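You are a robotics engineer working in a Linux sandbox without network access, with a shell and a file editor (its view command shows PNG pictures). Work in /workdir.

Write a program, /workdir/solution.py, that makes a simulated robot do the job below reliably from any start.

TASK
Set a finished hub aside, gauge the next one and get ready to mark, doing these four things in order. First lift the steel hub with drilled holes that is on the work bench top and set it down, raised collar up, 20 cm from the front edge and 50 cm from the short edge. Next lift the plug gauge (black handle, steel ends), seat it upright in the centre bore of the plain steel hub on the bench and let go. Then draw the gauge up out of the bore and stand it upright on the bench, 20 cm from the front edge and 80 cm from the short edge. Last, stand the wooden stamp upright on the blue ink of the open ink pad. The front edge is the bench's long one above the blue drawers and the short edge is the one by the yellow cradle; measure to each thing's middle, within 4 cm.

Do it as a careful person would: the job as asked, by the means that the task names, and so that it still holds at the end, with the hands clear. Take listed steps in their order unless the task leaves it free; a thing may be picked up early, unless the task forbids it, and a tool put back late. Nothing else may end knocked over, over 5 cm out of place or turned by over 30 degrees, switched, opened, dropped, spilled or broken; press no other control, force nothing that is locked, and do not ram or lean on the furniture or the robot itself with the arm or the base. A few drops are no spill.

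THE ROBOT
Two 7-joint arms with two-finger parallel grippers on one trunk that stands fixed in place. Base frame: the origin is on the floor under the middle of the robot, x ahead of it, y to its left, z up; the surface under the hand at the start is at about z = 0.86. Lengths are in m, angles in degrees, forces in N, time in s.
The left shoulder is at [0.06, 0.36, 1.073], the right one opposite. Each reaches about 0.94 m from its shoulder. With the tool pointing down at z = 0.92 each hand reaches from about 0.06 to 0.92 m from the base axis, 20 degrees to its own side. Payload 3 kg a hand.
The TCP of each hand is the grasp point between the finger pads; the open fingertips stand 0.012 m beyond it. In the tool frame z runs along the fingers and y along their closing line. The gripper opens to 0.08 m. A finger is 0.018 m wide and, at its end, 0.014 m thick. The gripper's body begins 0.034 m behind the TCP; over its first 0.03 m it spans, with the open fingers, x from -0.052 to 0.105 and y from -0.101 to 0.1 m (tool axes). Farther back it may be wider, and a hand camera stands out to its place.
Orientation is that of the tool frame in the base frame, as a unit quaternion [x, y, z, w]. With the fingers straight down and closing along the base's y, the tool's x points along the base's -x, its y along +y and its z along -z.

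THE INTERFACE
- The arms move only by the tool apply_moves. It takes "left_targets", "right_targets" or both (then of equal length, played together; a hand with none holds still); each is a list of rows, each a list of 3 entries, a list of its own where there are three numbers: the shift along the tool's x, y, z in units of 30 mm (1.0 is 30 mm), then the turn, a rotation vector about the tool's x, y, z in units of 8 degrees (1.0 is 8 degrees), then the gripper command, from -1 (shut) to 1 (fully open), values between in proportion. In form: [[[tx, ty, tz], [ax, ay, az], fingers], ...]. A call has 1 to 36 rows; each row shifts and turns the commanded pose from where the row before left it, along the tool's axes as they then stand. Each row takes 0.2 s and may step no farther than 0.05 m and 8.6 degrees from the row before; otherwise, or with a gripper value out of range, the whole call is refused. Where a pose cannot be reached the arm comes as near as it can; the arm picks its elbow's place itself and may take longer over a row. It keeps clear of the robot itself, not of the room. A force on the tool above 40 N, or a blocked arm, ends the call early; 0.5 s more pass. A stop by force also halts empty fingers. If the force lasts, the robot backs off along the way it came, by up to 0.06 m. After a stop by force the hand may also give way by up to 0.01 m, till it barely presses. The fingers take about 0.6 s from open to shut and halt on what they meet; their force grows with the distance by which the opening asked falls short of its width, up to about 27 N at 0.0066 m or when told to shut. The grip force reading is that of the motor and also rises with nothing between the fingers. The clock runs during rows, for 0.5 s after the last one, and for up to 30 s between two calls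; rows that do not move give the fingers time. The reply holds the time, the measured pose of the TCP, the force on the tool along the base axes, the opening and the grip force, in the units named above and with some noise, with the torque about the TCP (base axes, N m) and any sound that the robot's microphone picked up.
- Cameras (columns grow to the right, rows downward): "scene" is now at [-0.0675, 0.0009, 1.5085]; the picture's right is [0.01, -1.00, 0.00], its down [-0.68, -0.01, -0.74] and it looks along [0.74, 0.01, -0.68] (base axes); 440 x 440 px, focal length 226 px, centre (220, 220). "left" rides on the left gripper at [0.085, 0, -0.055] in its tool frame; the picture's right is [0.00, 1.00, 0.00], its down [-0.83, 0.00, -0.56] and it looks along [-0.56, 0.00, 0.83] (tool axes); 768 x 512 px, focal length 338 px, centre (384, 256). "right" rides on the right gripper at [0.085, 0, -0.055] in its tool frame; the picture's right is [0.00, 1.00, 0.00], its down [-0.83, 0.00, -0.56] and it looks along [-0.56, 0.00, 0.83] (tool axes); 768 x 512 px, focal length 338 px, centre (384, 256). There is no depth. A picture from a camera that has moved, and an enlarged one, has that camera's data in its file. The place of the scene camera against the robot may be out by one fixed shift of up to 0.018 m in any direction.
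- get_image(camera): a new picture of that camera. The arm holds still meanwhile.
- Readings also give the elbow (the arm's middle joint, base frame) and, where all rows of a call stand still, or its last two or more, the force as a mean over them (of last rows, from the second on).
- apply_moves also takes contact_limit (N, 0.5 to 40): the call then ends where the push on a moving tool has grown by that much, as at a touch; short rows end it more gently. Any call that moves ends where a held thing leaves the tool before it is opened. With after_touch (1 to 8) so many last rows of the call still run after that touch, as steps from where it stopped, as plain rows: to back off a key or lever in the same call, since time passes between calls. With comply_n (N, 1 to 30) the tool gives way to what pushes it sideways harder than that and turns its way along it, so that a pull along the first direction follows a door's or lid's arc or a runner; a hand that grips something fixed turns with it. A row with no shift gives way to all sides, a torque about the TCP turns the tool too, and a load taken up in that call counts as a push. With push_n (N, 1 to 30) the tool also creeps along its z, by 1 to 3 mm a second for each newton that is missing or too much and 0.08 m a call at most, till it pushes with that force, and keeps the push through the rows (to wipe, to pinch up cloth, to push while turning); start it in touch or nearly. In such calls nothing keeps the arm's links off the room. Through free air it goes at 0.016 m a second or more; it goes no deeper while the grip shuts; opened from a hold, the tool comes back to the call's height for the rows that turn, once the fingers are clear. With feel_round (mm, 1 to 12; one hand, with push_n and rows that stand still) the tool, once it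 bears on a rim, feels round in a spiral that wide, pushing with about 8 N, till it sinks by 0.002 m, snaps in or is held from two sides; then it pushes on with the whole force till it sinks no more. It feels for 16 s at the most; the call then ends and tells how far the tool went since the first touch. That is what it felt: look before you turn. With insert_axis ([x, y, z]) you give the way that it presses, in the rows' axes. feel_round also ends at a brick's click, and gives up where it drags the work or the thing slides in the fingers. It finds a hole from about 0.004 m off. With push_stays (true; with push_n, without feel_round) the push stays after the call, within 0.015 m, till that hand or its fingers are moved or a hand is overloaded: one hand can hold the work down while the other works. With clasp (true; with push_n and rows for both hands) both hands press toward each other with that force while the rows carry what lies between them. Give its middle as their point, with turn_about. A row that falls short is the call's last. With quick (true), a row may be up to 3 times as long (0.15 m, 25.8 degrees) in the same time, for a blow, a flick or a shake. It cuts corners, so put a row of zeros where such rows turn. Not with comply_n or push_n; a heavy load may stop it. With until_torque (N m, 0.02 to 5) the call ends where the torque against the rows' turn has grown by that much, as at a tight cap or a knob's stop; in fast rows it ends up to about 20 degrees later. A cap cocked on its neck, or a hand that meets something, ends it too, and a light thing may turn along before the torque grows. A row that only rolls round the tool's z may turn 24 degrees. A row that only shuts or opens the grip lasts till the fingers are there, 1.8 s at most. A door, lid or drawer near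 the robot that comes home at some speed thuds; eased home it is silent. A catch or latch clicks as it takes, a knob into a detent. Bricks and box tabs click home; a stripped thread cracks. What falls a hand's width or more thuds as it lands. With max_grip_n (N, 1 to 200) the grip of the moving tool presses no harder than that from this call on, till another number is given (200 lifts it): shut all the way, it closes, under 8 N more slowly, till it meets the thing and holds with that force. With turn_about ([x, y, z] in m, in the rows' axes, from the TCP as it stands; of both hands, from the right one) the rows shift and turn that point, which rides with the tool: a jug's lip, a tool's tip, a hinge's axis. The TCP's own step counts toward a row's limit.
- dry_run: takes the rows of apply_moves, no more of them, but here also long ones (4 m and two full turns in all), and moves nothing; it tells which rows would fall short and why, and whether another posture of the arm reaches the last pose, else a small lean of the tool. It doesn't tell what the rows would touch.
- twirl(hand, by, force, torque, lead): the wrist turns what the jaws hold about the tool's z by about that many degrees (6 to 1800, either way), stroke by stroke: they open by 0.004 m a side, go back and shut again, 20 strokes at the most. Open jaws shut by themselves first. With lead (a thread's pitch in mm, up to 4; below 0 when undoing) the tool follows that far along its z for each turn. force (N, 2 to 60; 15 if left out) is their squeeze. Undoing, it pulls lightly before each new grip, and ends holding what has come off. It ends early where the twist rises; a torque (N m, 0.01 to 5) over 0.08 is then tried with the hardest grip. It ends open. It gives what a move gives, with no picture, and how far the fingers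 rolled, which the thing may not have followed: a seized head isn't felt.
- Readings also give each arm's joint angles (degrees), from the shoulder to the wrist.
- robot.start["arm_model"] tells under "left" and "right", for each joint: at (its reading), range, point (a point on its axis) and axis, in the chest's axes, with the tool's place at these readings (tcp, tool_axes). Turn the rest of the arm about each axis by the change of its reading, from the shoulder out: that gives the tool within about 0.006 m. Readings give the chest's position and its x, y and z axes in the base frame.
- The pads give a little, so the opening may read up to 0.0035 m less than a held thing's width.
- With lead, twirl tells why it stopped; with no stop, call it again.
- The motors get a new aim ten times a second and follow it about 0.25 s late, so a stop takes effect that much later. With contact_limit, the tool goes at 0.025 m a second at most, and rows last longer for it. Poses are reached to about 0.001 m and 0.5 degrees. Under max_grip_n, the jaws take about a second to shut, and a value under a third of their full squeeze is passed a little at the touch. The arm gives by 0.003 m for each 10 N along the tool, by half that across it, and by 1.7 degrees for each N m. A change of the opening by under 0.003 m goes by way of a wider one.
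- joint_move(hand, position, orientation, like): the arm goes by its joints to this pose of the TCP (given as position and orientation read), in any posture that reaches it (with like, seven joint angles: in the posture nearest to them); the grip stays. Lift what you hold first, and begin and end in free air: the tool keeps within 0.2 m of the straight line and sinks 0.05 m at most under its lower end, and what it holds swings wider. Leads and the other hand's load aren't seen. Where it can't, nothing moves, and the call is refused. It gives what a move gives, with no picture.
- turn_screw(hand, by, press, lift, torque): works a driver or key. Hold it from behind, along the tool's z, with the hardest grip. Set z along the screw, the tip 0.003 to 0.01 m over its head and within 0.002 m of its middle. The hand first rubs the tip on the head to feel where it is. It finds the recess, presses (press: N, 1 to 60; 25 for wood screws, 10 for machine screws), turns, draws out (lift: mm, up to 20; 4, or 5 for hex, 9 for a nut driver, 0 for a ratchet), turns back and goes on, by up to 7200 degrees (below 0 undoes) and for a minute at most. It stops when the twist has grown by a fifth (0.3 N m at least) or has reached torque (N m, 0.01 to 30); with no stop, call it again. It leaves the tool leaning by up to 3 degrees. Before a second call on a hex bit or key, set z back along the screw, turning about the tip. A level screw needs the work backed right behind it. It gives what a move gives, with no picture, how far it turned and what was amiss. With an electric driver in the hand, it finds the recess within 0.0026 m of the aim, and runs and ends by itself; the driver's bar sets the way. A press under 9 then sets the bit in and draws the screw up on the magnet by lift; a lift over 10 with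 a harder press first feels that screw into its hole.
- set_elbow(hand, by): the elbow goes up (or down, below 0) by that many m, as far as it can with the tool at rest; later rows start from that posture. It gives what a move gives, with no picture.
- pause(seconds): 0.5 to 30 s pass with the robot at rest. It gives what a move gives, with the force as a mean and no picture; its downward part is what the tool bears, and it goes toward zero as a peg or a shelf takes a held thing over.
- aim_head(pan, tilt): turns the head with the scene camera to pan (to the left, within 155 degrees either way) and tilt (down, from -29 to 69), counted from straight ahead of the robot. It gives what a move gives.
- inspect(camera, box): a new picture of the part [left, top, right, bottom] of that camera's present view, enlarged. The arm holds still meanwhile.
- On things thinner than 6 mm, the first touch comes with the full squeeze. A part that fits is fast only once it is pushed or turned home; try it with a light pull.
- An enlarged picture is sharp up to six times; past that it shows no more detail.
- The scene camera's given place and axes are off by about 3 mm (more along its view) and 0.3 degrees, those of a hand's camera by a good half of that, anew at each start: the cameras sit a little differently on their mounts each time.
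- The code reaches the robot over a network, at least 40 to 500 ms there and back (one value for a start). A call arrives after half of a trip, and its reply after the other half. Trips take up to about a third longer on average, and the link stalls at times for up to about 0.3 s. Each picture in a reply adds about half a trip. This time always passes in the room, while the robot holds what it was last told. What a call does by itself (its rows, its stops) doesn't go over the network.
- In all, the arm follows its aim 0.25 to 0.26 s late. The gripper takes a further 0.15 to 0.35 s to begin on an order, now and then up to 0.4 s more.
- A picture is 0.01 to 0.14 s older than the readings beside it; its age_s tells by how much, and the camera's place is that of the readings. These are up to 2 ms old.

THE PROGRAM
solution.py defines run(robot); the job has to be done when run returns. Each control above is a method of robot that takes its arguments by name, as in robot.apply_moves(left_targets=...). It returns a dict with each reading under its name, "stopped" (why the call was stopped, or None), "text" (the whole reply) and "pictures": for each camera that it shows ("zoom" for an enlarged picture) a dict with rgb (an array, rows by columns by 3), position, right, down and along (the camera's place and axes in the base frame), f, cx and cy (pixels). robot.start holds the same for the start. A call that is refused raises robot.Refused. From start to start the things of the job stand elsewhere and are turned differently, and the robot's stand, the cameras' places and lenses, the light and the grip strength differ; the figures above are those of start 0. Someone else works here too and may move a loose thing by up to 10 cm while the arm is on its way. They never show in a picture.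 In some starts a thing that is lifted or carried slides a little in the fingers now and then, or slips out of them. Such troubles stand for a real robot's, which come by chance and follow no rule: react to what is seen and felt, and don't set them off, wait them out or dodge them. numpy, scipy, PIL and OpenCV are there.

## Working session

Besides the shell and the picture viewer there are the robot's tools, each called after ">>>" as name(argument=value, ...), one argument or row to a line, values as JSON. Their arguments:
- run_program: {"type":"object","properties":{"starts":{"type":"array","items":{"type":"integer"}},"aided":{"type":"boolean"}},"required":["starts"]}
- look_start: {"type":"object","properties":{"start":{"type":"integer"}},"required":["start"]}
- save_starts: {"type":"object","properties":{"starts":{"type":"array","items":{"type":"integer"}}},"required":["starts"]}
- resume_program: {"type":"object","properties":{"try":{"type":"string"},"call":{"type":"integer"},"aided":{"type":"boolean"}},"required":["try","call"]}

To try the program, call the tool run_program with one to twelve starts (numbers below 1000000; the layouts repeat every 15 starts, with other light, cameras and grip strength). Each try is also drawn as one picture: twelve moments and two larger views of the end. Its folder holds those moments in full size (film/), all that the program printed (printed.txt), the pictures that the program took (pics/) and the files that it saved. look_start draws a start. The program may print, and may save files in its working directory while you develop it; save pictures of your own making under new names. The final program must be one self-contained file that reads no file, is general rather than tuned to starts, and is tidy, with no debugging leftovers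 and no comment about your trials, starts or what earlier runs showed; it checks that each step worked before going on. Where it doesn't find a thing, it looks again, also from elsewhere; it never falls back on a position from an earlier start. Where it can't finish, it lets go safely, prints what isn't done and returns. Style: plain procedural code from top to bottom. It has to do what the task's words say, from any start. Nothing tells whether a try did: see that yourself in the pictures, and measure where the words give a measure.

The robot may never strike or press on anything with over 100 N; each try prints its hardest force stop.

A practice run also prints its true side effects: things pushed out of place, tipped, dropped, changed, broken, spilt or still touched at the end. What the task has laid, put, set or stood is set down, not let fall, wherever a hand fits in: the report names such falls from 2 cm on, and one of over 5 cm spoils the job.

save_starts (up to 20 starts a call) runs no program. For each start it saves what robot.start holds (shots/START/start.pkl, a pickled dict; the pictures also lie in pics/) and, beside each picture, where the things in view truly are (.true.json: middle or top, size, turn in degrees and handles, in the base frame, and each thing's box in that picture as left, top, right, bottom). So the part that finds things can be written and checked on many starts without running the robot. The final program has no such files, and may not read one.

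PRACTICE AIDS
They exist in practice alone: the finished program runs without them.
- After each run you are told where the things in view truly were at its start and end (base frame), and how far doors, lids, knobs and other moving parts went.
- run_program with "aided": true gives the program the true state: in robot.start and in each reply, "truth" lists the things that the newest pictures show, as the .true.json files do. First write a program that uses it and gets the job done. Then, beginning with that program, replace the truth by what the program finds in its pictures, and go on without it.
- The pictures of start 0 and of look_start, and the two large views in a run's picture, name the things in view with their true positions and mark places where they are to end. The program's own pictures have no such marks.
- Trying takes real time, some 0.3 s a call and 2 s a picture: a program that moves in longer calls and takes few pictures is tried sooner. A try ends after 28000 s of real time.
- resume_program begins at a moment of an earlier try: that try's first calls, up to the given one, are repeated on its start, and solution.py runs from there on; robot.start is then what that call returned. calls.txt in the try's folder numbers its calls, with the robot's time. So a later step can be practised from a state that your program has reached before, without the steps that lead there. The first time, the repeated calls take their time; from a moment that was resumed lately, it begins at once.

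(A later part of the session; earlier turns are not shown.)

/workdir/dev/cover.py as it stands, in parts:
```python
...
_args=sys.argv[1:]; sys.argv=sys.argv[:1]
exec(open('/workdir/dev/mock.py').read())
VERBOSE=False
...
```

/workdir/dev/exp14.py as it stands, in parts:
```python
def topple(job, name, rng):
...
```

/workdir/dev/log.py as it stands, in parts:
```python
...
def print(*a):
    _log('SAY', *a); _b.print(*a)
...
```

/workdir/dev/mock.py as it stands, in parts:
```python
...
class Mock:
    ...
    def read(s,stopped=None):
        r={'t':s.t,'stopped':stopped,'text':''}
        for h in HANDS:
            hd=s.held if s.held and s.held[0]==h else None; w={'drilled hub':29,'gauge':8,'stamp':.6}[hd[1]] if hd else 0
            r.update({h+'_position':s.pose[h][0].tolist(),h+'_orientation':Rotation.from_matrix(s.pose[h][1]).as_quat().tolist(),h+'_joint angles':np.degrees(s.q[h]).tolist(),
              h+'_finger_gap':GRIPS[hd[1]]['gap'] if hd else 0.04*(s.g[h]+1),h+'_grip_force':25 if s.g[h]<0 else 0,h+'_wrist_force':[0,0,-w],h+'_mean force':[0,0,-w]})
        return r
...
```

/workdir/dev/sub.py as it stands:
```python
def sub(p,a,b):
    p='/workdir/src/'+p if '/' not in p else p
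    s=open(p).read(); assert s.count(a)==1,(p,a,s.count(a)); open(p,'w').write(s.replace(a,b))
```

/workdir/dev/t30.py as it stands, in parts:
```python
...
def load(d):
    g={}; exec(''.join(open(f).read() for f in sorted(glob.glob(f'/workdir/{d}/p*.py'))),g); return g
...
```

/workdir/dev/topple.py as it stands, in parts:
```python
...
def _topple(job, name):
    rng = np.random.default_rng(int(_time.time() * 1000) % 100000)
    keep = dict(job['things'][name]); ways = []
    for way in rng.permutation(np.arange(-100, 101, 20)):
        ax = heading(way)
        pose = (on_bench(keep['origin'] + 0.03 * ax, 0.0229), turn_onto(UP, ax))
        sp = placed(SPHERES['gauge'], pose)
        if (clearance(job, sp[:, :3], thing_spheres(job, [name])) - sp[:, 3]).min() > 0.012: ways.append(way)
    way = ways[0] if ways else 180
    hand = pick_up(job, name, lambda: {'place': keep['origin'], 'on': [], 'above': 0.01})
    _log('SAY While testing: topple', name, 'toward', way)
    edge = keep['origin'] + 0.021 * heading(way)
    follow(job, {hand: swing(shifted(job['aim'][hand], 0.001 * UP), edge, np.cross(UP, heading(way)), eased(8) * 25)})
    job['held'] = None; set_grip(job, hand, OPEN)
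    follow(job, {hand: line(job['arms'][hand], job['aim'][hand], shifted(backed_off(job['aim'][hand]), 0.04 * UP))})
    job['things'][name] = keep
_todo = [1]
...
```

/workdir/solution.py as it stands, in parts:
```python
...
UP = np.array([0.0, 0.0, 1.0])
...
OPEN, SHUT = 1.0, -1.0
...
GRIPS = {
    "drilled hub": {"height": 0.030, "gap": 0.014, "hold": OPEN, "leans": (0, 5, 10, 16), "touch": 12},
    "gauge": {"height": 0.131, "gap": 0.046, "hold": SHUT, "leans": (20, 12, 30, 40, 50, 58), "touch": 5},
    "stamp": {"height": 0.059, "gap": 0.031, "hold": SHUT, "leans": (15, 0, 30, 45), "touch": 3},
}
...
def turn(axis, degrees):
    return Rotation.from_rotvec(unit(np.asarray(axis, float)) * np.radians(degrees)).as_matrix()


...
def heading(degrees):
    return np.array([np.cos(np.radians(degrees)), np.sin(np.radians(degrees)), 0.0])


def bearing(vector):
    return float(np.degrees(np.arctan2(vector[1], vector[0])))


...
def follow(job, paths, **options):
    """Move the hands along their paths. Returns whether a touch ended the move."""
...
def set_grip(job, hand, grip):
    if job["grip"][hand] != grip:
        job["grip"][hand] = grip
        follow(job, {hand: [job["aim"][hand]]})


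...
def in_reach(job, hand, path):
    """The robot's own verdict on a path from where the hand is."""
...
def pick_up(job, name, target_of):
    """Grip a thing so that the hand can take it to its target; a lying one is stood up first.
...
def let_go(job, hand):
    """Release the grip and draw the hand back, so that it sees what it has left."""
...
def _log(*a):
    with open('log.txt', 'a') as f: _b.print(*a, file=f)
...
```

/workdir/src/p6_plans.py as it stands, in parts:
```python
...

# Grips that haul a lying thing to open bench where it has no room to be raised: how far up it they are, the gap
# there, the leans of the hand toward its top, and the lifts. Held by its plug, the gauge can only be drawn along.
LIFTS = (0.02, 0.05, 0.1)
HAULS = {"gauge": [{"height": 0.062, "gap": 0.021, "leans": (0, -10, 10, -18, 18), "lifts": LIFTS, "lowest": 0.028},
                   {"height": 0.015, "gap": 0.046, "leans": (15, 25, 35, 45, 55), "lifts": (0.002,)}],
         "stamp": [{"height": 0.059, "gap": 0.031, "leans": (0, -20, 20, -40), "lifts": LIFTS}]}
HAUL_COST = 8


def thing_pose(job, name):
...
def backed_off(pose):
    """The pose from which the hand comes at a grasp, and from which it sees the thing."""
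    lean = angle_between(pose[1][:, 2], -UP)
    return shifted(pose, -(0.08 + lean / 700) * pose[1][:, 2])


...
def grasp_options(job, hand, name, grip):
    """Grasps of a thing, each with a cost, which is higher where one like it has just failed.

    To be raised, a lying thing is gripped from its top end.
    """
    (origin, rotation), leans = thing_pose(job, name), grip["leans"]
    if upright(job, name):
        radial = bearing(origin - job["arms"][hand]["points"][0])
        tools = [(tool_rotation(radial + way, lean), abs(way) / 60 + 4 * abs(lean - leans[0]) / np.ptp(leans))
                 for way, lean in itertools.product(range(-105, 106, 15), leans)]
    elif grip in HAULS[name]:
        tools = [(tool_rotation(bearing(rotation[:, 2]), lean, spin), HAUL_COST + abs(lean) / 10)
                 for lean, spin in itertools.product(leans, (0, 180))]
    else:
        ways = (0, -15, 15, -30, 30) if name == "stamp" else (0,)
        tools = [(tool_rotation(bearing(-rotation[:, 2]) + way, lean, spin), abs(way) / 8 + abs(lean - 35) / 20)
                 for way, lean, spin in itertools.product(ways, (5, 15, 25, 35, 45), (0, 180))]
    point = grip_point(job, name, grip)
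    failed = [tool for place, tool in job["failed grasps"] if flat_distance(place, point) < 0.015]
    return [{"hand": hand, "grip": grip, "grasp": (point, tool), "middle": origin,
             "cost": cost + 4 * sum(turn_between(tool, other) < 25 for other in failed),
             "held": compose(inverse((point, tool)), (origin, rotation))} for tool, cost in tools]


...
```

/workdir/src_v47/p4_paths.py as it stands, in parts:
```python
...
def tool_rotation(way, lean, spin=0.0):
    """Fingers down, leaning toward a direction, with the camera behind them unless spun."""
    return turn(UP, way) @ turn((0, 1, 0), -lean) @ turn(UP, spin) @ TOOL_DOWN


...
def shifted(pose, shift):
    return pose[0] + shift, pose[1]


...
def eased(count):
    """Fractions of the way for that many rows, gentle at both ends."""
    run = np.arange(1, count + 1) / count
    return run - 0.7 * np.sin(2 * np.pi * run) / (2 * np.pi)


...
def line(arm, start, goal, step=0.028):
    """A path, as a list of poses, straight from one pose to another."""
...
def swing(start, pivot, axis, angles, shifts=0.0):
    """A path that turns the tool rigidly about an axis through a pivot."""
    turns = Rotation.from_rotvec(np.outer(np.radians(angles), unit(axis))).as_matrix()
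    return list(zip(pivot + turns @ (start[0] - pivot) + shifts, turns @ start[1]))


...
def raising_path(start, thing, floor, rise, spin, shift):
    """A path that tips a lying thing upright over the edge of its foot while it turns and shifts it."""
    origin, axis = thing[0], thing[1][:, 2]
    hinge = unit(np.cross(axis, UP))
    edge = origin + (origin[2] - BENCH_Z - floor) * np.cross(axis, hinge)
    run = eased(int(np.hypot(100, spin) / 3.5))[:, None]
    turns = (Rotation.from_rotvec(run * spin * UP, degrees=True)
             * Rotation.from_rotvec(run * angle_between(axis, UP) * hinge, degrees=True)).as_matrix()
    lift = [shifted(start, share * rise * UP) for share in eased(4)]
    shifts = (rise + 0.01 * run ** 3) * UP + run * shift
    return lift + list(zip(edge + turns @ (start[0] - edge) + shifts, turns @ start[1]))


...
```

```bash
cd /workdir && awk '/HAUL/{f=1} f' runs/058_start9/log.txt | awk '/BORE/{exit} 1' | cut -c1-170 | sed -n 4,26p; cat > /tmp/edit3.py <<'EOF'
import sys; sys.path.insert(0,'/workdir/dev')
from sub import sub
sub('p4_paths.py','0.01 * run ** 3','0.01 * run ** 10')
f='p6_plans.py'
s=open('/workdir/src/'+f).read()
a=s.index('# Grips that haul'); b=s.index('HAUL_COST = 8')
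s=s[:a]+'''# Grips that haul a lying thing to open bench where it has no room to be raised: how far up it they are, the gap
# there, the hand's leans toward its top and its rolls round it, the least height of the TCP, and the lifts.
# Held by its plug, the gauge can only be drawn along.
HAULS = {"gauge": [{"height": 0.062, "gap": 0.021, "leans": (0, -10, 10, -18, 18), "rolls": (0, -14, 14),
                    "lowest": 0.028, "lifts": (0.02, 0.05, 0.1)},
                   {"height": 0.015, "gap": 0.046, "leans": (15, 25, 35, 45, 55), "rolls": (0,), "lifts": (0.002,)}],
         "stamp": [{"height": 0.059, "gap": 0.031, "leans": (0, -20, 20, -40), "rolls": (0,),
                    "lifts": (0.02, 0.05, 0.1)}]}
'''+s[b:]
open('/workdir/src/'+f,'w').write(s)
sub(f,'''        tools = [(tool_rotation(bearing(rotation[:, 2]), lean, spin), HAUL_COST + abs(lean) / 10)
                 for lean, spin in itertools.product(leans, (0, 180))]''','''        tools = [(turn(rotation[:, 2], roll) @ tool_rotation(bearing(rotation[:, 2]), lean, spin),
                  HAUL_COST + abs(lean) / 10 + abs(roll) / 5)
                 for lean, roll, spin in itertools.product(leans, grip["rolls"], (0, 180))]''')
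sub('/workdir/dev/topple.py','''    way = ways[0] if ways else 180
    hand = pick_up(job, name, lambda: {'place': keep['origin'], 'on': [], 'above': 0.01})
    _log('SAY While testing: topple', name, 'toward', way)
    edge = keep['origin'] + 0.021 * heading(way)
    follow(job, {hand: swing(shifted(job['aim'][hand], 0.001 * UP), edge, np.cross(UP, heading(way)), eased(8) * 25)})
    job['held'] = None; set_grip(job, hand, OPEN)
    follow(job, {hand: line(job['arms'][hand], job['aim'][hand], shifted(backed_off(job['aim'][hand]), 0.04 * UP))})
''','''    grips = GRIPS['gauge']['leans']; GRIPS['gauge']['leans'] = (50, 45, 58, 40)
    hand = pick_up(job, name, lambda: {'place': keep['origin'], 'on': [], 'above': 0.01}); GRIPS['gauge']['leans'] = grips
    for way in ways + [140, -140, 180]:
        edge = keep['origin'] + 0.021 * heading(way)
        path = swing(shifted(job['aim'][hand], 0.001 * UP), edge, np.cross(UP, heading(way)), eased(8) * 23)
        if in_reach(job, hand, path): break
    _log('SAY While testing: topple', name, 'toward', way)
    follow(job, {hand: path}); let_go(job, hand)
''')
EOF
python /tmp/edit3.py && dev/build.sh && awk 'length>120' src/*.py; cat dev/topple.py >> solution.py; export OMP_NUM_THREADS=1 OPENBLAS_NUM_THREADS=1; time (echo 0 14 2 10 | xargs -P 2 -n 1 python dev/cover.py gauge 24 | sort -n)
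```

```text
  SEE v26 gauge [0.7617 0.0489 0.8829] moved 3.0 score 1.21 err [-65.3 -18.1]
   #68 t=203.1 l n=5  [765.5  50.1 927.1] F[-0.5 -1.  -0.5] gap 80.1 N0  
  SEE v27 gauge [0.7616 0.0487 0.8829] moved 0.3 score 1.20 err [-65.4 -18.3]
   #70 t=207.3 l n=9 8 [776.   53.5 882.6] F[ 0.2  0.7 -0.2] gap 80.1 N0  
   #71 t=209.5 l n=1  [775.8  53.3 882.9] F[ 0.  -0.   0.2] gap 46.0 N41  
   #72 t=213.9 l n=14  [568.5   4.6 883.3] F[ 0.   0.4 -2.9] gap 46.0 N40  
   #73 t=216.0 l n=13 5 [568.7   4.5 883. ] F[ 0.1  0.2 -0.1] gap 46.0 N40 TOUCH6 
   #74 t=218.5 l n=1  [568.9   4.5 881.9] F[ 0.1 -0.1 -0.1] gap 79.8 N0  
   #75 t=219.7 l n=2  [569.    4.4 882.1] F[ 0.1 -0.1  0.1] gap 79.8 N0  
   #76 t=223.3 l n=13  [543.4  -2.4 995.2] F[-0.2  0.  -0.9] gap 79.8 N0  
      TRUTH bore plug gauge ([0.827, 0.067, 0.883], 108.0, 90) -> ([0.619, 0.02, 0.883], 107.0, 90)
  SEE v28 gauge [0.5539 0.0026 0.8829] moved 2.4 score 1.29 err [-65.1 -17.4]
PLAN gauge left cost 1.0 lean 15 cam 16 q[   5   49   28   77  -11   70 -133] 
   #79 t=231.6 l n=21  [705.7  45.6 979.3] F[-0.8  0.9  0.1] gap 79.8 N0  
  SEE v29 gauge [0.5538 0.0036 0.8829] moved 1.0 score 1.45 err [-65.2 -16.4]
   #81 t=234.2 l n=5  [689.8  44.3 927.5] F[ 0.9 -0.5  0.8] gap 79.8 N0  
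  SEE v30 gauge [0.5533 0.0038 0.8829] moved 0.5 score 1.42 err [-65.7 -16.2]
   #83 t=238.2 l n=9 8 [679.8  39.6 883.3] F[0.1 0.3 0.1] gap 79.8 N0  
   #84 t=240.3 l n=1  [679.8  39.7 883.4] F[0.  0.2 0.2] gap 46.3 N41  
   #85 t=247.5 l n=32  [ 531.8   -3.2 1003.6] F[ 0.9  0.7 -7.5] gap 45.9 N40  
      TRUTH bore plug gauge ([0.619, 0.02, 0.883], 107.0, 90) -> ([0.545, 0.001, 0.941], 141.0, 12)
  HELD v31 gauge shift [ 8.7  2.4 -3.9] tilt 4.0 err [-8.7 -0.4 -2.7] ([0.545, 0.001, 0.941], 141.0, 12)
   #88 t=251.3 l n=5  [ 532.2   -3.  1021.6] F[ 0.  -0.2 -7.8] gap 45.9 N41  
1891 solution.py
0 none 0 high 6 shift 14 of 24 60s 
2 none 3 high 6 shift 11 of 24 51s (0.95,-0.16 -39) (0.96,-0.10 -7) (0.95,-0.05 38)
10 none 6 high 2 shift 6 of 24 48s (0.97,0.13 62) (0.96,-0.09 -8) (0.96,0.15 70) (1.06,0.12 -20) (1.06,0.12 -7) (0.93,0.22 95)
14 none 2 high 4 shift 19 of 24 50s (0.95,0.08 36) (0.91,0.10 60)
real	1m49.800s
user	3m14.539s
sys	0m15.744s
```

>>> run_program(
  starts=[0,1,2,6,13,14],
  aided=true,
)

```text
start 0: the program ran to its end; ended at 494 s after 198 calls; force stops 0; side effects: none; picture: runs/059_start0/film.png
truly, at the start (base frame, m): drilled steel hub middle [0.75, 0.333, 0.877], turned 69.0 degrees; work bench top [0.69, -0.25, 0.86], turned -90.0 degrees; bore plug gauge middle [0.824, 0.102, 0.93], turned 59.0 degrees; hub bore top [0.653, -0.084, 0.86], turned 131.0 degrees; rubber stamp middle [0.468, -0.107, 0.899], turned 14.0 degrees; ink pad top [0.493, -0.527, 0.874], turned -48.0 degrees; plain steel hub middle [0.653, -0.084, 0.877], turned 171.0 degrees; ink pad middle [0.52, -0.503, 0.868], turned -48.0 degrees; left bench drawer middle [0.441, 0.25, 0.731], slid to 0.0 (shut 0.0, open 0.34); small spray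 bottle trigger middle [0.911, 0.02, 1.04], turned to -0.0 degrees (shut 0.0, open 20.0)
truly, at the end (base frame, m): drilled steel hub middle [0.471, 0.322, 0.877], turned 68.0 degrees; work bench top [0.69, -0.25, 0.86], turned -90.0 degrees; bore plug gauge middle [0.472, 0.021, 0.93], turned 60.0 degrees; hub bore top [0.653, -0.084, 0.86], turned 131.0 degrees; rubber stamp middle [0.488, -0.527, 0.913], turned -47.0 degrees; ink pad top [0.493, -0.527, 0.874], turned -48.0 degrees; ink pad middle [0.52, -0.503, 0.868], turned -48.0 degrees; feeder index button middle [0.675, -0.645, 0.93], slid to -0.0 (shut 0.0, open 0.004)
truly, parts that move: left bench drawer slides from 0 (shut) to 340 (open) mm: 0 at the start, 0 to 0 on the way, 0 at the end; small spray bottle trigger turns from 0 (shut) to 20 (open) degrees: -0 at the start, -0 to -0 on the way, -0 at the end; feeder index button slides from 0 (shut) to 4 (open) mm: -0 at the start, -0 to -0 on the way, -0 at the end; right bench drawer slides from 0 (shut) to 340 (open) mm: 0 at the start, 0 to 0 on the way, 0 at the end; mark button slides from 0 (shut) to 4 (open) mm: -0 at the start, -0 to -0 on the way, -0 at the end; reset button slides from 0 (shut) to 4 (open) mm: -0 at the start, -0 to -0 on the way, -0 at the end; fixture clamp switch turns from 0 (shut) to 90 (open) degrees: 0 at the start, 0 to 0 on the way, 0 at the end; main switch turns from 0 (shut) to 90 (open) degrees: 90 at the start, 90 to 90 on the way, 90 at the end
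Trying to seat the gauge in the plain hub: toppled for the test
All four steps are done.

start 1: the program ran to its end; ended at 510 s after 204 calls; force stops 0; side effects: none; picture: runs/059_start1/film.png
truly, at the start (base frame, m): drilled steel hub middle [0.736, 0.253, 0.877], turned -172.0 degrees; work bench top [0.79, -0.3, 0.86], turned -90.0 degrees; bore plug gauge middle [0.786, 0.044, 0.93], turned -93.0 degrees; hub bore top [0.753, -0.224, 0.86], turned 64.0 degrees; rubber stamp middle [0.555, -0.226, 0.899], turned 116.0 degrees; ink pad top [0.496, -0.422, 0.874], turned -21.0 degrees; ink pad middle [0.509, -0.388, 0.868], turned -21.0 degrees; plain steel hub middle [0.753, -0.224, 0.877], turned 104.0 degrees; left bench drawer middle [0.541, 0.2, 0.731], slid to 0.0 (shut 0.0, open 0.34)
truly, at the end (base frame, m): drilled steel hub middle [0.57, 0.27, 0.877], turned -171.0 degrees; work bench top [0.79, -0.3, 0.86], turned -90.0 degrees; bore plug gauge middle [0.568, -0.031, 0.93], turned -94.0 degrees; hub bore top [0.753, -0.224, 0.86], turned 64.0 degrees; rubber stamp middle [0.494, -0.424, 0.913], turned 160.0 degrees; ink pad top [0.496, -0.422, 0.874], turned -21.0 degrees; ink pad middle [0.509, -0.388, 0.868], turned -21.0 degrees
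truly, parts that move: left bench drawer slides from 0 (shut) to 340 (open) mm: 0 at the start, 0 to 0 on the way, 0 at the end; small spray bottle trigger turns from 0 (shut) to 20 (open) degrees: -0 at the start, -0 to -0 on the way, -0 at the end; right bench drawer slides from 0 (shut) to 340 (open) mm: 0 at the start, 0 to 0 on the way, 0 at the end
Trying to seat the gauge in the plain hub: toppled for the test
Trying to seat the gauge in the plain hub: the gauge is not in sight where it was
All four steps are done.

start 2: the program ran to its end; ended at 650 s after 267 calls; force stops 0; side effects: none; picture: runs/059_start2/film.png
truly, at the start (base frame, m): drilled steel hub middle [0.657, 0.223, 0.877], turned 36.0 degrees; work bench top [0.64, -0.25, 0.86], turned -90.0 degrees; bore plug gauge middle [0.888, -0.098, 0.93], turned -170.0 degrees; hub bore top [0.653, -0.14, 0.86], turned 16.0 degrees; rubber stamp middle [0.338, -0.24, 0.899], turned -26.0 degrees; ink pad top [0.356, -0.374, 0.874], turned -121.0 degrees; small spray bottle trigger middle [0.861, 0.02, 1.04], turned to -0.0 degrees (shut 0.0, open 20.0); plain steel hub middle [0.653, -0.14, 0.877], turned 56.0 degrees; ink pad middle [0.387, -0.392, 0.868], turned -121.0 degrees; small spray bottle middle [0.89, 0.01, 0.972], turned -20.0 degrees; wire brush middle [0.89, 0.27, 0.88], turned -87.0 degrees
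truly, at the end (base frame, m): drilled steel hub middle [0.423, 0.316, 0.877], turned 37.0 degrees; work bench top [0.64, -0.25, 0.86], turned -90.0 degrees; bore plug gauge middle [0.419, 0.016, 0.93], turned -62.0 degrees; hub bore top [0.653, -0.14, 0.86], turned 16.0 degrees; rubber stamp middle [0.353, -0.375, 0.913], turned 61.0 degrees; ink pad top [0.356, -0.374, 0.874], turned -121.0 degrees; feeder index button middle [0.625, -0.645, 0.93], slid to -0.0 (shut 0.0, open 0.004); ink pad middle [0.387, -0.392, 0.868], turned -121.0 degrees; mark button middle [0.625, -0.718, 0.93], slid to -0.0 (shut 0.0, open 0.004)
truly, parts that move: small spray bottle trigger turns from 0 (shut) to 20 (open) degrees: -0 at the start, -0 to -0 on the way, -0 at the end; feeder index button slides from 0 (shut) to 4 (open) mm: -0 at the start, -0 to -0 on the way, -0 at the end; mark button slides from 0 (shut) to 4 (open) mm: -0 at the start, -0 to -0 on the way, -0 at the end; left bench drawer slides from 0 (shut) to 340 (open) mm: 0 at the start, 0 to 0 on the way, 0 at the end; right bench drawer slides from 0 (shut) to 340 (open) mm: 0 at the start, 0 to 0 on the way, 0 at the end
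Trying to seat the gauge in the plain hub: toppled for the test
Trying to seat the gauge in the plain hub: the gauge is not in the fingers
Trying to seat the gauge in the plain hub: the gauge is not in the fingers
All four steps are done.

start 6: the program ran to its end; ended at 472 s after 180 calls; force stops 0; side effects: none; picture: runs/059_start6/film.png
truly, at the start (base frame, m): drilled steel hub middle [0.727, 0.317, 0.877], turned 166.0 degrees; work bench top [0.79, -0.2, 0.86], turned -90.0 degrees; bore plug gauge middle [0.657, 0.076, 0.93], turned 14.0 degrees; hub bore top [0.814, -0.182, 0.86], turned 46.0 degrees; rubber stamp middle [0.441, -0.065, 0.899], turned -88.0 degrees; ink pad top [0.518, -0.4, 0.874], turned 89.0 degrees; ink pad middle [0.482, -0.399, 0.868], turned 89.0 degrees; plain steel hub middle [0.814, -0.182, 0.877], turned 86.0 degrees; left bench drawer middle [0.541, 0.3, 0.731], slid to 0.0 (shut 0.0, open 0.34); small spray bottle trigger middle [1.011, 0.07, 1.04], turned to -0.0 degrees (shut 0.0, open 20.0)
truly, at the end (base frame, m): drilled steel hub middle [0.571, 0.368, 0.877], turned 165.0 degrees; work bench top [0.79, -0.2, 0.86], turned -90.0 degrees; bore plug gauge middle [0.569, 0.067, 0.93], turned 20.0 degrees; hub bore top [0.815, -0.182, 0.86], turned 47.0 degrees; rubber stamp middle [0.518, -0.4, 0.913], turned -89.0 degrees; ink pad top [0.518, -0.4, 0.874], turned 89.0 degrees; ink pad middle [0.482, -0.399, 0.868], turned 89.0 degrees
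truly, parts that move: left bench drawer slides from 0 (shut) to 340 (open) mm: 0 at the start, 0 to 0 on the way, 0 at the end; small spray bottle trigger turns from 0 (shut) to 20 (open) degrees: -0 at the start, -0 to -0 on the way, -0 at the end; right bench drawer slides from 0 (shut) to 340 (open) mm: 0 at the start, 0 to 0 on the way, 0 at the end
Trying to seat the gauge in the plain hub: toppled for the test
All four steps are done.

start 13: the program ran to its end; ended at 478 s after 190 calls; force stops 0; side effects: none; picture: runs/059_start13/film.png
truly, at the start (base frame, m): drilled steel hub middle [0.704, 0.16, 0.877], turned 166.0 degrees; work bench top [0.69, -0.25, 0.86], turned -90.0 degrees; bore plug gauge middle [0.606, -0.028, 0.93], turned 167.0 degrees; hub bore top [0.779, -0.257, 0.86], turned -37.0 degrees; rubber stamp middle [0.617, -0.259, 0.899], turned 105.0 degrees; ink pad top [0.362, -0.344, 0.874], turned -74.0 degrees; ink pad middle [0.397, -0.334, 0.868], turned -74.0 degrees; left bench drawer middle [0.441, 0.25, 0.731], slid to 0.0 (shut 0.0, open 0.34); plain steel hub middle [0.779, -0.257, 0.877], turned 3.0 degrees; right bench drawer middle [0.441, -0.47, 0.731], slid to 0.0 (shut 0.0, open 0.34); wire brush middle [0.94, 0.27, 0.88], turned -87.0 degrees
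truly, at the end (base frame, m): drilled steel hub middle [0.471, 0.32, 0.877], turned 166.0 degrees; work bench top [0.69, -0.25, 0.86], turned -90.0 degrees; bore plug gauge middle [0.469, 0.018, 0.93], turned 139.0 degrees; hub bore top [0.779, -0.257, 0.86], turned -37.0 degrees; rubber stamp middle [0.358, -0.345, 0.913], turned 107.0 degrees; ink pad top [0.362, -0.344, 0.874], turned -74.0 degrees; ink pad middle [0.397, -0.334, 0.868], turned -74.0 degrees; feeder index button middle [0.675, -0.645, 0.93], slid to -0.0 (shut 0.0, open 0.004)
truly, parts that move: left bench drawer slides from 0 (shut) to 340 (open) mm: 0 at the start, 0 to 0 on the way, 0 at the end; right bench drawer slides from 0 (shut) to 340 (open) mm: 0 at the start, 0 to 0 on the way, 0 at the end; feeder index button slides from 0 (shut) to 4 (open) mm: -0 at the start, -0 to -0 on the way, -0 at the end; small spray bottle trigger turns from 0 (shut) to 20 (open) degrees: -0 at the start, -0 to -0 on the way, -0 at the end
Trying to seat the gauge in the plain hub: toppled for the test
Trying to seat the gauge in the plain hub: the gauge is not in sight where it was
All four steps are done.

start 14: the program ran to its end; ended at 451 s after 179 calls; force stops 0; side effects: none; picture: runs/059_start14/film.png
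truly, at the start (base frame, m): drilled steel hub middle [0.645, 0.223, 0.877], turned -58.0 degrees; work bench top [0.79, -0.25, 0.86], turned -90.0 degrees; bore plug gauge middle [0.875, 0.076, 0.93], turned -148.0 degrees; hub bore top [0.711, -0.24, 0.86], turned -93.0 degrees; rubber stamp middle [0.513, -0.12, 0.899], turned 54.0 degrees; ink pad top [0.469, -0.401, 0.874], turned 56.0 degrees; ink pad middle [0.439, -0.381, 0.868], turned 56.0 degrees; plain steel hub middle [0.711, -0.24, 0.877], turned -53.0 degrees; left bench drawer middle [0.541, 0.25, 0.731], slid to 0.0 (shut 0.0, open 0.34); right bench drawer middle [0.541, -0.47, 0.731], slid to 0.0 (shut 0.0, open 0.34)
truly, at the end (base frame, m): drilled steel hub middle [0.571, 0.319, 0.877], turned -59.0 degrees; work bench top [0.79, -0.25, 0.86], turned -90.0 degrees; bore plug gauge middle [0.568, 0.02, 0.93], turned -152.0 degrees; hub bore top [0.711, -0.24, 0.86], turned -93.0 degrees; rubber stamp middle [0.466, -0.403, 0.913], turned 57.0 degrees; ink pad top [0.469, -0.401, 0.874], turned 56.0 degrees; ink pad middle [0.439, -0.381, 0.868], turned 56.0 degrees
truly, parts that move: left bench drawer slides from 0 (shut) to 340 (open) mm: 0 at the start, 0 to 0 on the way, 0 at the end; right bench drawer slides from 0 (shut) to 340 (open) mm: 0 at the start, 0 to 0 on the way, 0 at the end; small spray bottle trigger turns from 0 (shut) to 20 (open) degrees: -0 at the start, -0 to -0 on the way, -0 at the end; feeder index button slides from 0 (shut) to 4 (open) mm: -0 at the start, -0 to -0 on the way, -0 at the end
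Trying to seat the gauge in the plain hub: toppled for the test
All four steps are done.
```

```bash
cd /workdir && for s in 0 1 2 6 13 14; do echo "=== $s"; awk '/While testing/{f=1} f' runs/059_start$s/log.txt | awk '/BORE/{exit} 1' | grep -E "SAY|PLAN|TRUTH|HELD|SEE|STOP|dry" | sed 's/TRUTH bore plug gauge.*->/T/; s/ err.*//; s/q\[.*\] H/H/; s/q\[.*\]//' | cut -c1-120 | head -19; done
```

```text
=== 0
SAY While testing: topple gauge toward 0
SAY Trying to seat the gauge in the plain hub: toppled for the test
      T ([0.922, 0.102, 0.883], 91.0, 90)
PLAN gauge left cost 21.0 lean 45 cam -0 HAUL 0.015 [0.    0.002 0.   ]
  SEE v36 gauge [0.8539 0.1047 0.8829] moved 6.6 score 1.38
  SEE v37 gauge [0.8535 0.1047 0.8829] moved 0.4 score 1.37
      T ([0.429, 0.06, 0.883], 90.0, 90)
  SEE v38 gauge [0.3609 0.0631 0.8829] moved 2.2 score 1.44
PLAN gauge right cost 0.7 lean 25 cam 0  
  SEE v39 gauge [0.3586 0.0609 0.8829] moved 3.2 score 1.47
  SEE v40 gauge [0.3569 0.0605 0.8829] moved 1.7 score 1.48
      T ([0.348, 0.061, 0.946], 60.0, 11)
  HELD v41 gauge shift [ 5.4 -0.1 -0.9] tilt 2.1
      T ([0.393, 0.06, 0.93], 60.0, 0)
  SEE v42 gauge [0.3902 0.0606 0.86  ] moved 18.8 score 1.66
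PLAN gauge right cost 0.0 lean 20 cam -128  
  SEE v43 gauge [0.3933 0.0609 0.86  ] moved 3.1 score 1.51
  SEE v44 gauge [0.3931 0.0605 0.86  ] moved 0.5 score 1.19
      T ([0.586, -0.066, 0.976], 60.0, 0)
=== 1
SAY While testing: topple gauge toward -40
SAY Trying to seat the gauge in the plain hub: toppled for the test
      T ([0.85, -0.019, 0.883], -135.0, 90)
PLAN gauge left cost 9.6 lean 15 cam 136 HAUL 0.015 [0.    0.002 0.   ]
SAY Trying to seat the gauge in the plain hub: the gauge is not in sight where it was
PLAN gauge left cost 12.9 lean 15 cam -44 HAUL 0.015 [0.    0.002 0.   ]
  SEE v37 gauge [0.799  0.0326 0.8829] moved 1.6 score 1.22
  SEE v38 gauge [0.7989 0.0323 0.8829] moved 0.3 score 1.20
      T ([0.595, -0.025, 0.883], -134.0, 90)
  SEE v39 gauge [0.5437 0.0266 0.8829] moved 2.0 score 1.30
PLAN gauge right cost 1.8 lean 5 cam -44  
  SEE v40 gauge [0.5435 0.0226 0.8829] moved 4.0 score 1.14
  SEE v41 gauge [0.542  0.0241 0.8829] moved 2.1 score 1.46
      T ([0.53, 0.037, 0.944], -92.0, 5)
  HELD v42 gauge shift [ 26.4 -25.2  -0.7] tilt 14.0
      T ([0.537, 0.03, 0.93], -91.0, 0)
  SEE v43 gauge [0.5349 0.0302 0.86  ] moved 23.0 score 1.70
PLAN gauge right cost 0.0 lean 20 cam -141  
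  SEE v44 gauge [0.536  0.0308 0.86  ] moved 1.3 score 1.53
=== 2
SAY While testing: topple gauge toward 140
SAY Trying to seat the gauge in the plain hub: toppled for the test
      T ([0.8, -0.074, 0.883], -108.0, 90)
PLAN gauge right cost 24.8 lean 23 cam -20 HAUL 0.062 [0.   0.05 0.  ]
  SEE v26 gauge [ 0.8683 -0.0928  0.8829] moved 4.2 score 1.37
  SEE v27 gauge [ 0.8676 -0.0926  0.8829] moved 0.8 score 1.31
      T ([0.41, -0.032, 0.883], -107.0, 90)
  SEE v28 gauge [ 0.4779 -0.0516  0.8829] moved 1.3 score 1.42
PLAN gauge right cost 0.4 lean 35 cam -16  
  SEE v29 gauge [ 0.4778 -0.0513  0.8829] moved 0.3 score 1.26
  SEE v30 gauge [ 0.4779 -0.0511  0.8829] moved 0.2 score 1.31
      T ([0.492, -0.057, 0.944], 176.0, 5)
  HELD v31 gauge shift [-10.    3.2   0.8] tilt 3.5
      T ([0.487, -0.055, 0.93], 177.0, 0)
  SEE v32 gauge [ 0.4877 -0.0553  0.86  ] moved 1.6 score 1.48
PLAN gauge left cost 0.0 lean 20 cam 136  
  SEE v33 gauge [ 0.4859 -0.056   0.86  ] moved 1.9 score 1.62
  SEE v34 gauge [ 0.4863 -0.0563  0.86  ] moved 0.5 score 1.23
   #112 t=290.7 l n=7  [ 483.7  -54.3 1038.7] F[ 1.1  0.9 -0.3] gap 0.4 N31 STOP stopped in row 7 (left hand): the held 
=== 6
SAY While testing: topple gauge toward 0
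SAY Trying to seat the gauge in the plain hub: toppled for the test
      T ([0.747, 0.068, 0.883], 86.0, 90)
PLAN gauge left cost 8.8 lean 0 cam 176 HAUL 0.062 [0.   0.02 0.  ]
  SEE v26 gauge [0.6788 0.0721 0.8829] moved 3.7 score 1.41
  SEE v27 gauge [0.6785 0.0719 0.8829] moved 0.4 score 1.33
      T ([0.627, 0.017, 0.883], 86.0, 90)
  SEE v28 gauge [0.5582 0.0216 0.8829] moved 0.3 score 1.43
PLAN gauge left cost 2.0 lean 5 cam -4  
  SEE v29 gauge [0.5565 0.0184 0.8829] moved 3.6 score 1.12
  SEE v30 gauge [0.5552 0.0188 0.8829] moved 1.4 score 1.45
      T ([0.543, 0.02, 0.945], 20.0, 8)
  HELD v31 gauge shift [42.4 -3.3  1.4] tilt 16.9
      T ([0.554, 0.019, 0.93], 20.0, 0)
  SEE v32 gauge [0.551  0.0167 0.86  ] moved 24.7 score 1.66
PLAN gauge right cost 0.0 lean 20 cam -143  
  SEE v33 gauge [0.5527 0.0184 0.86  ] moved 2.4 score 1.51
  SEE v34 gauge [0.5533 0.0195 0.86  ] moved 1.2 score 1.28
      T ([0.745, -0.148, 0.977], 20.0, 0)
=== 13
SAY While testing: topple gauge toward 80
SAY Trying to seat the gauge in the plain hub: toppled for the test
      T ([0.616, 0.067, 0.883], 173.0, 90)
PLAN gauge left cost 1.2 lean 25 cam 84  
  SEE v26 gauge [ 0.6073 -0.0029  0.8829] moved 2.5 score 1.44
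      T ([0.556, 0.1, 0.883], 101.0, 90)
SAY Trying to seat the gauge in the plain hub: the gauge is not in sight where it was
PLAN gauge left cost 0.7 lean 25 cam 12  
  SEE v38 gauge [0.485  0.0869 0.8829] moved 1.7 score 1.43
  SEE v39 gauge [0.4835 0.087  0.8829] moved 1.5 score 1.33
      T ([0.47, 0.085, 0.944], 140.0, 9)
  HELD v40 gauge shift [-0.6 -0.1  0. ] tilt 0.2
      T ([0.481, 0.087, 0.93], 140.0, 0)
  SEE v41 gauge [0.4765 0.0895 0.86  ] moved 17.9 score 1.57
PLAN gauge right cost 0.0 lean 20 cam -133  
  SEE v42 gauge [0.4805 0.0875 0.86  ] moved 4.5 score 1.49
  SEE v43 gauge [0.4816 0.0879 0.86  ] moved 1.2 score 1.26
      T ([0.71, -0.23, 0.977], 140.0, 0)
  HELD v44 gauge shift [0.2 0.1 0.3] tilt 0.3
=== 14
SAY While testing: topple gauge toward -100
SAY Trying to seat the gauge in the plain hub: toppled for the test
      T ([0.857, -0.014, 0.883], 168.0, 90)
PLAN gauge right cost 15.6 lean 23 cam -100 HAUL 0.062 [0.   0.02 0.  ]
  SEE v26 gauge [0.8749 0.0542 0.8829] moved 1.5 score 1.35
  SEE v27 gauge [0.8742 0.055  0.8829] moved 1.0 score 1.32
      T ([0.65, 0.026, 0.883], 166.0, 90)
  SEE v28 gauge [0.6671 0.0943 0.8829] moved 1.0 score 1.48
PLAN gauge left cost 0.5 lean 25 cam 76  
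  SEE v29 gauge [0.6693 0.0942 0.8829] moved 2.2 score 1.35
  SEE v30 gauge [0.6684 0.0941 0.8829] moved 0.9 score 1.31
      T ([0.673, 0.114, 0.942], -151.0, 4)
  HELD v31 gauge shift [-2.5 -9.4  1.7] tilt 2.9
      T ([0.672, 0.109, 0.93], -151.0, 0)
  SEE v32 gauge [0.6757 0.1152 0.86  ] moved 6.6 score 1.33
PLAN gauge right cost 0.0 lean 20 cam -142  
  SEE v33 gauge [0.6725 0.1096 0.86  ] moved 6.4 score 1.54
  SEE v34 gauge [0.673  0.1098 0.86  ] moved 0.5 score 1.31
      T ([0.645, -0.204, 0.976], -151.0, 0)
```

```bash
cd /workdir && awk '/While testing/{f=1} f' runs/059_start13/log.txt | sed -n 8,22p | cut -c1-170; cat dev/t29.py; python - <<'EOF'
import pickle,cv2,numpy as np
ims=[]
for f in ('059_start13/v26','059_start13/v27','059_start1/v26'):
    d=pickle.load(open(f'/workdir/runs/{f}.pkl','rb')); ims.append(cv2.resize(d['picture']['rgb'][::-1,::-1],(576,384))); print(f,d['truth'].get('bore plug gauge'))
ims.append(ims[0]*0)
cv2.imwrite('/workdir/dev/a.png',np.vstack([np.hstack(ims[:2]),np.hstack(ims[2:])])[...,::-1])
EOF
```

```text
      TRUTH bore plug gauge ([0.606, -0.028, 0.93], 167.0, 0) -> ([0.616, 0.067, 0.883], 173.0, 90)
SURVEY {'drilled hub': ([0.471, 0.32], 1.0, 0.52), 'plain hub': ([0.782, -0.256], 1.0, 0.46), 'gauge': ([0.609, -0.001], 0.0, np.float64(1.29)), 'stamp': ([0.617, -0.257]
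   #65 t=174.9 r n=13  [ 380.7 -560.  1250.3] F[0.8 0.7 0.4] gap 79.9 N0  
PLAN gauge left cost 1.2 lean 25 cam 84 q[  10   24    8  117   35   39 -106] 
   #67 t=182.9 l n=36  [630.3 177.  987.5] F[0.6 0.2 0.5] gap 80.0 N0  
  SEE v26 gauge [ 0.6073 -0.0029  0.8829] moved 2.5 score 1.44 err [ -8.7 -69.9]
   #69 t=185.1 l n=6  [622.5 150.4 930. ] F[ 0.8  0.7 -0.8] gap 80.0 N0  
      TRUTH bore plug gauge ([0.616, 0.067, 0.883], 173.0, 90) -> ([0.556, 0.1, 0.883], 101.0, 90)
SAY Trying to seat the gauge in the plain hub: the gauge is not in sight where it was
   #71 t=188.8 l n=14  [ 627.3  199.1 1050.3] F[-0.6 -0.7  0. ] gap 80.0 N0  
   #72 t=195.4 l n=30  [ 378.   560.9 1251.2] F[-0.4  0.4 -0.2] gap 80.0 N0  
SURVEY {'drilled hub': ([0.471, 0.321], 1.0, 0.58), 'plain hub': ([0.779, -0.252], 1.0, 0.5), 'gauge': ([0.487, 0.087], -0.0, np.float64(1.3)), 'stamp': ([0.617, -0.258],
   #88 t=239.7 r n=19  [ 379.9 -558.9 1250.7] F[ 0.  -0.7  0.1] gap 79.9 N0  
PLAN gauge left cost 0.7 lean 25 cam 12 q[   4   37   20   95    2   71 -147] 
   #90 t=247.6 l n=36  [ 631.2  166.4 1177.3] F[-0.3  0.3  0.4] gap 80.0 N0  
import sys,glob,pickle,numpy as np
exec(''.join(open(f).read() for f in sorted(glob.glob('/workdir/src/p*.py'))))
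np.set_printoptions(suppress=True,precision=4)
d=pickle.load(open('runs/053_start2/v74.pkl','rb'))
view=make_view(d['picture'],d['gap'],d['lens']); t=d['things']['stamp']; print(t, d['truth']['rubber stamp'])
floors=t['floors']
wood = cv2.morphologyEx(colour_masks(view)["wood"].astype(np.uint8), cv2.MORPH_CLOSE, np.ones((5, 5)))
for pixel, patch in blobs(wood, 60):
    spot = at_height(view, pixel, floors[0][0] + 0.028)
    scale = (spot - view["position"]) @ view["along"] / view["f"]
    print(pixel, spot, len(patch)*scale**2, np.ptp(patch, axis=0).max() * scale)
    w=[window(view,spot,0.085)]
    for rest in ('upright','on side','on end'):
        sc=lambda x: stamp_overlap(w,*stamp_pose(rest,floors[0],x[:2],x[2]))
        st=sorted(([*spot[:2], yaw] for yaw in range(0, 360, 30)), key=sc)[-2:]
        print(rest,[ (round(sc(x),2),x[2]) for x in st],[climb(sc,x,(0.008,0.008,16)) for x in st])
print(stamp_overlap(w,t['origin'],t['rotation']))
059_start13/v26 ([0.616, 0.067, 0.883], 173.0, 90)
059_start13/v27 ([0.556, 0.1, 0.883], 101.0, 90)
059_start1/v26 ([0.85, -0.019, 0.883], -135.0, 90)
```

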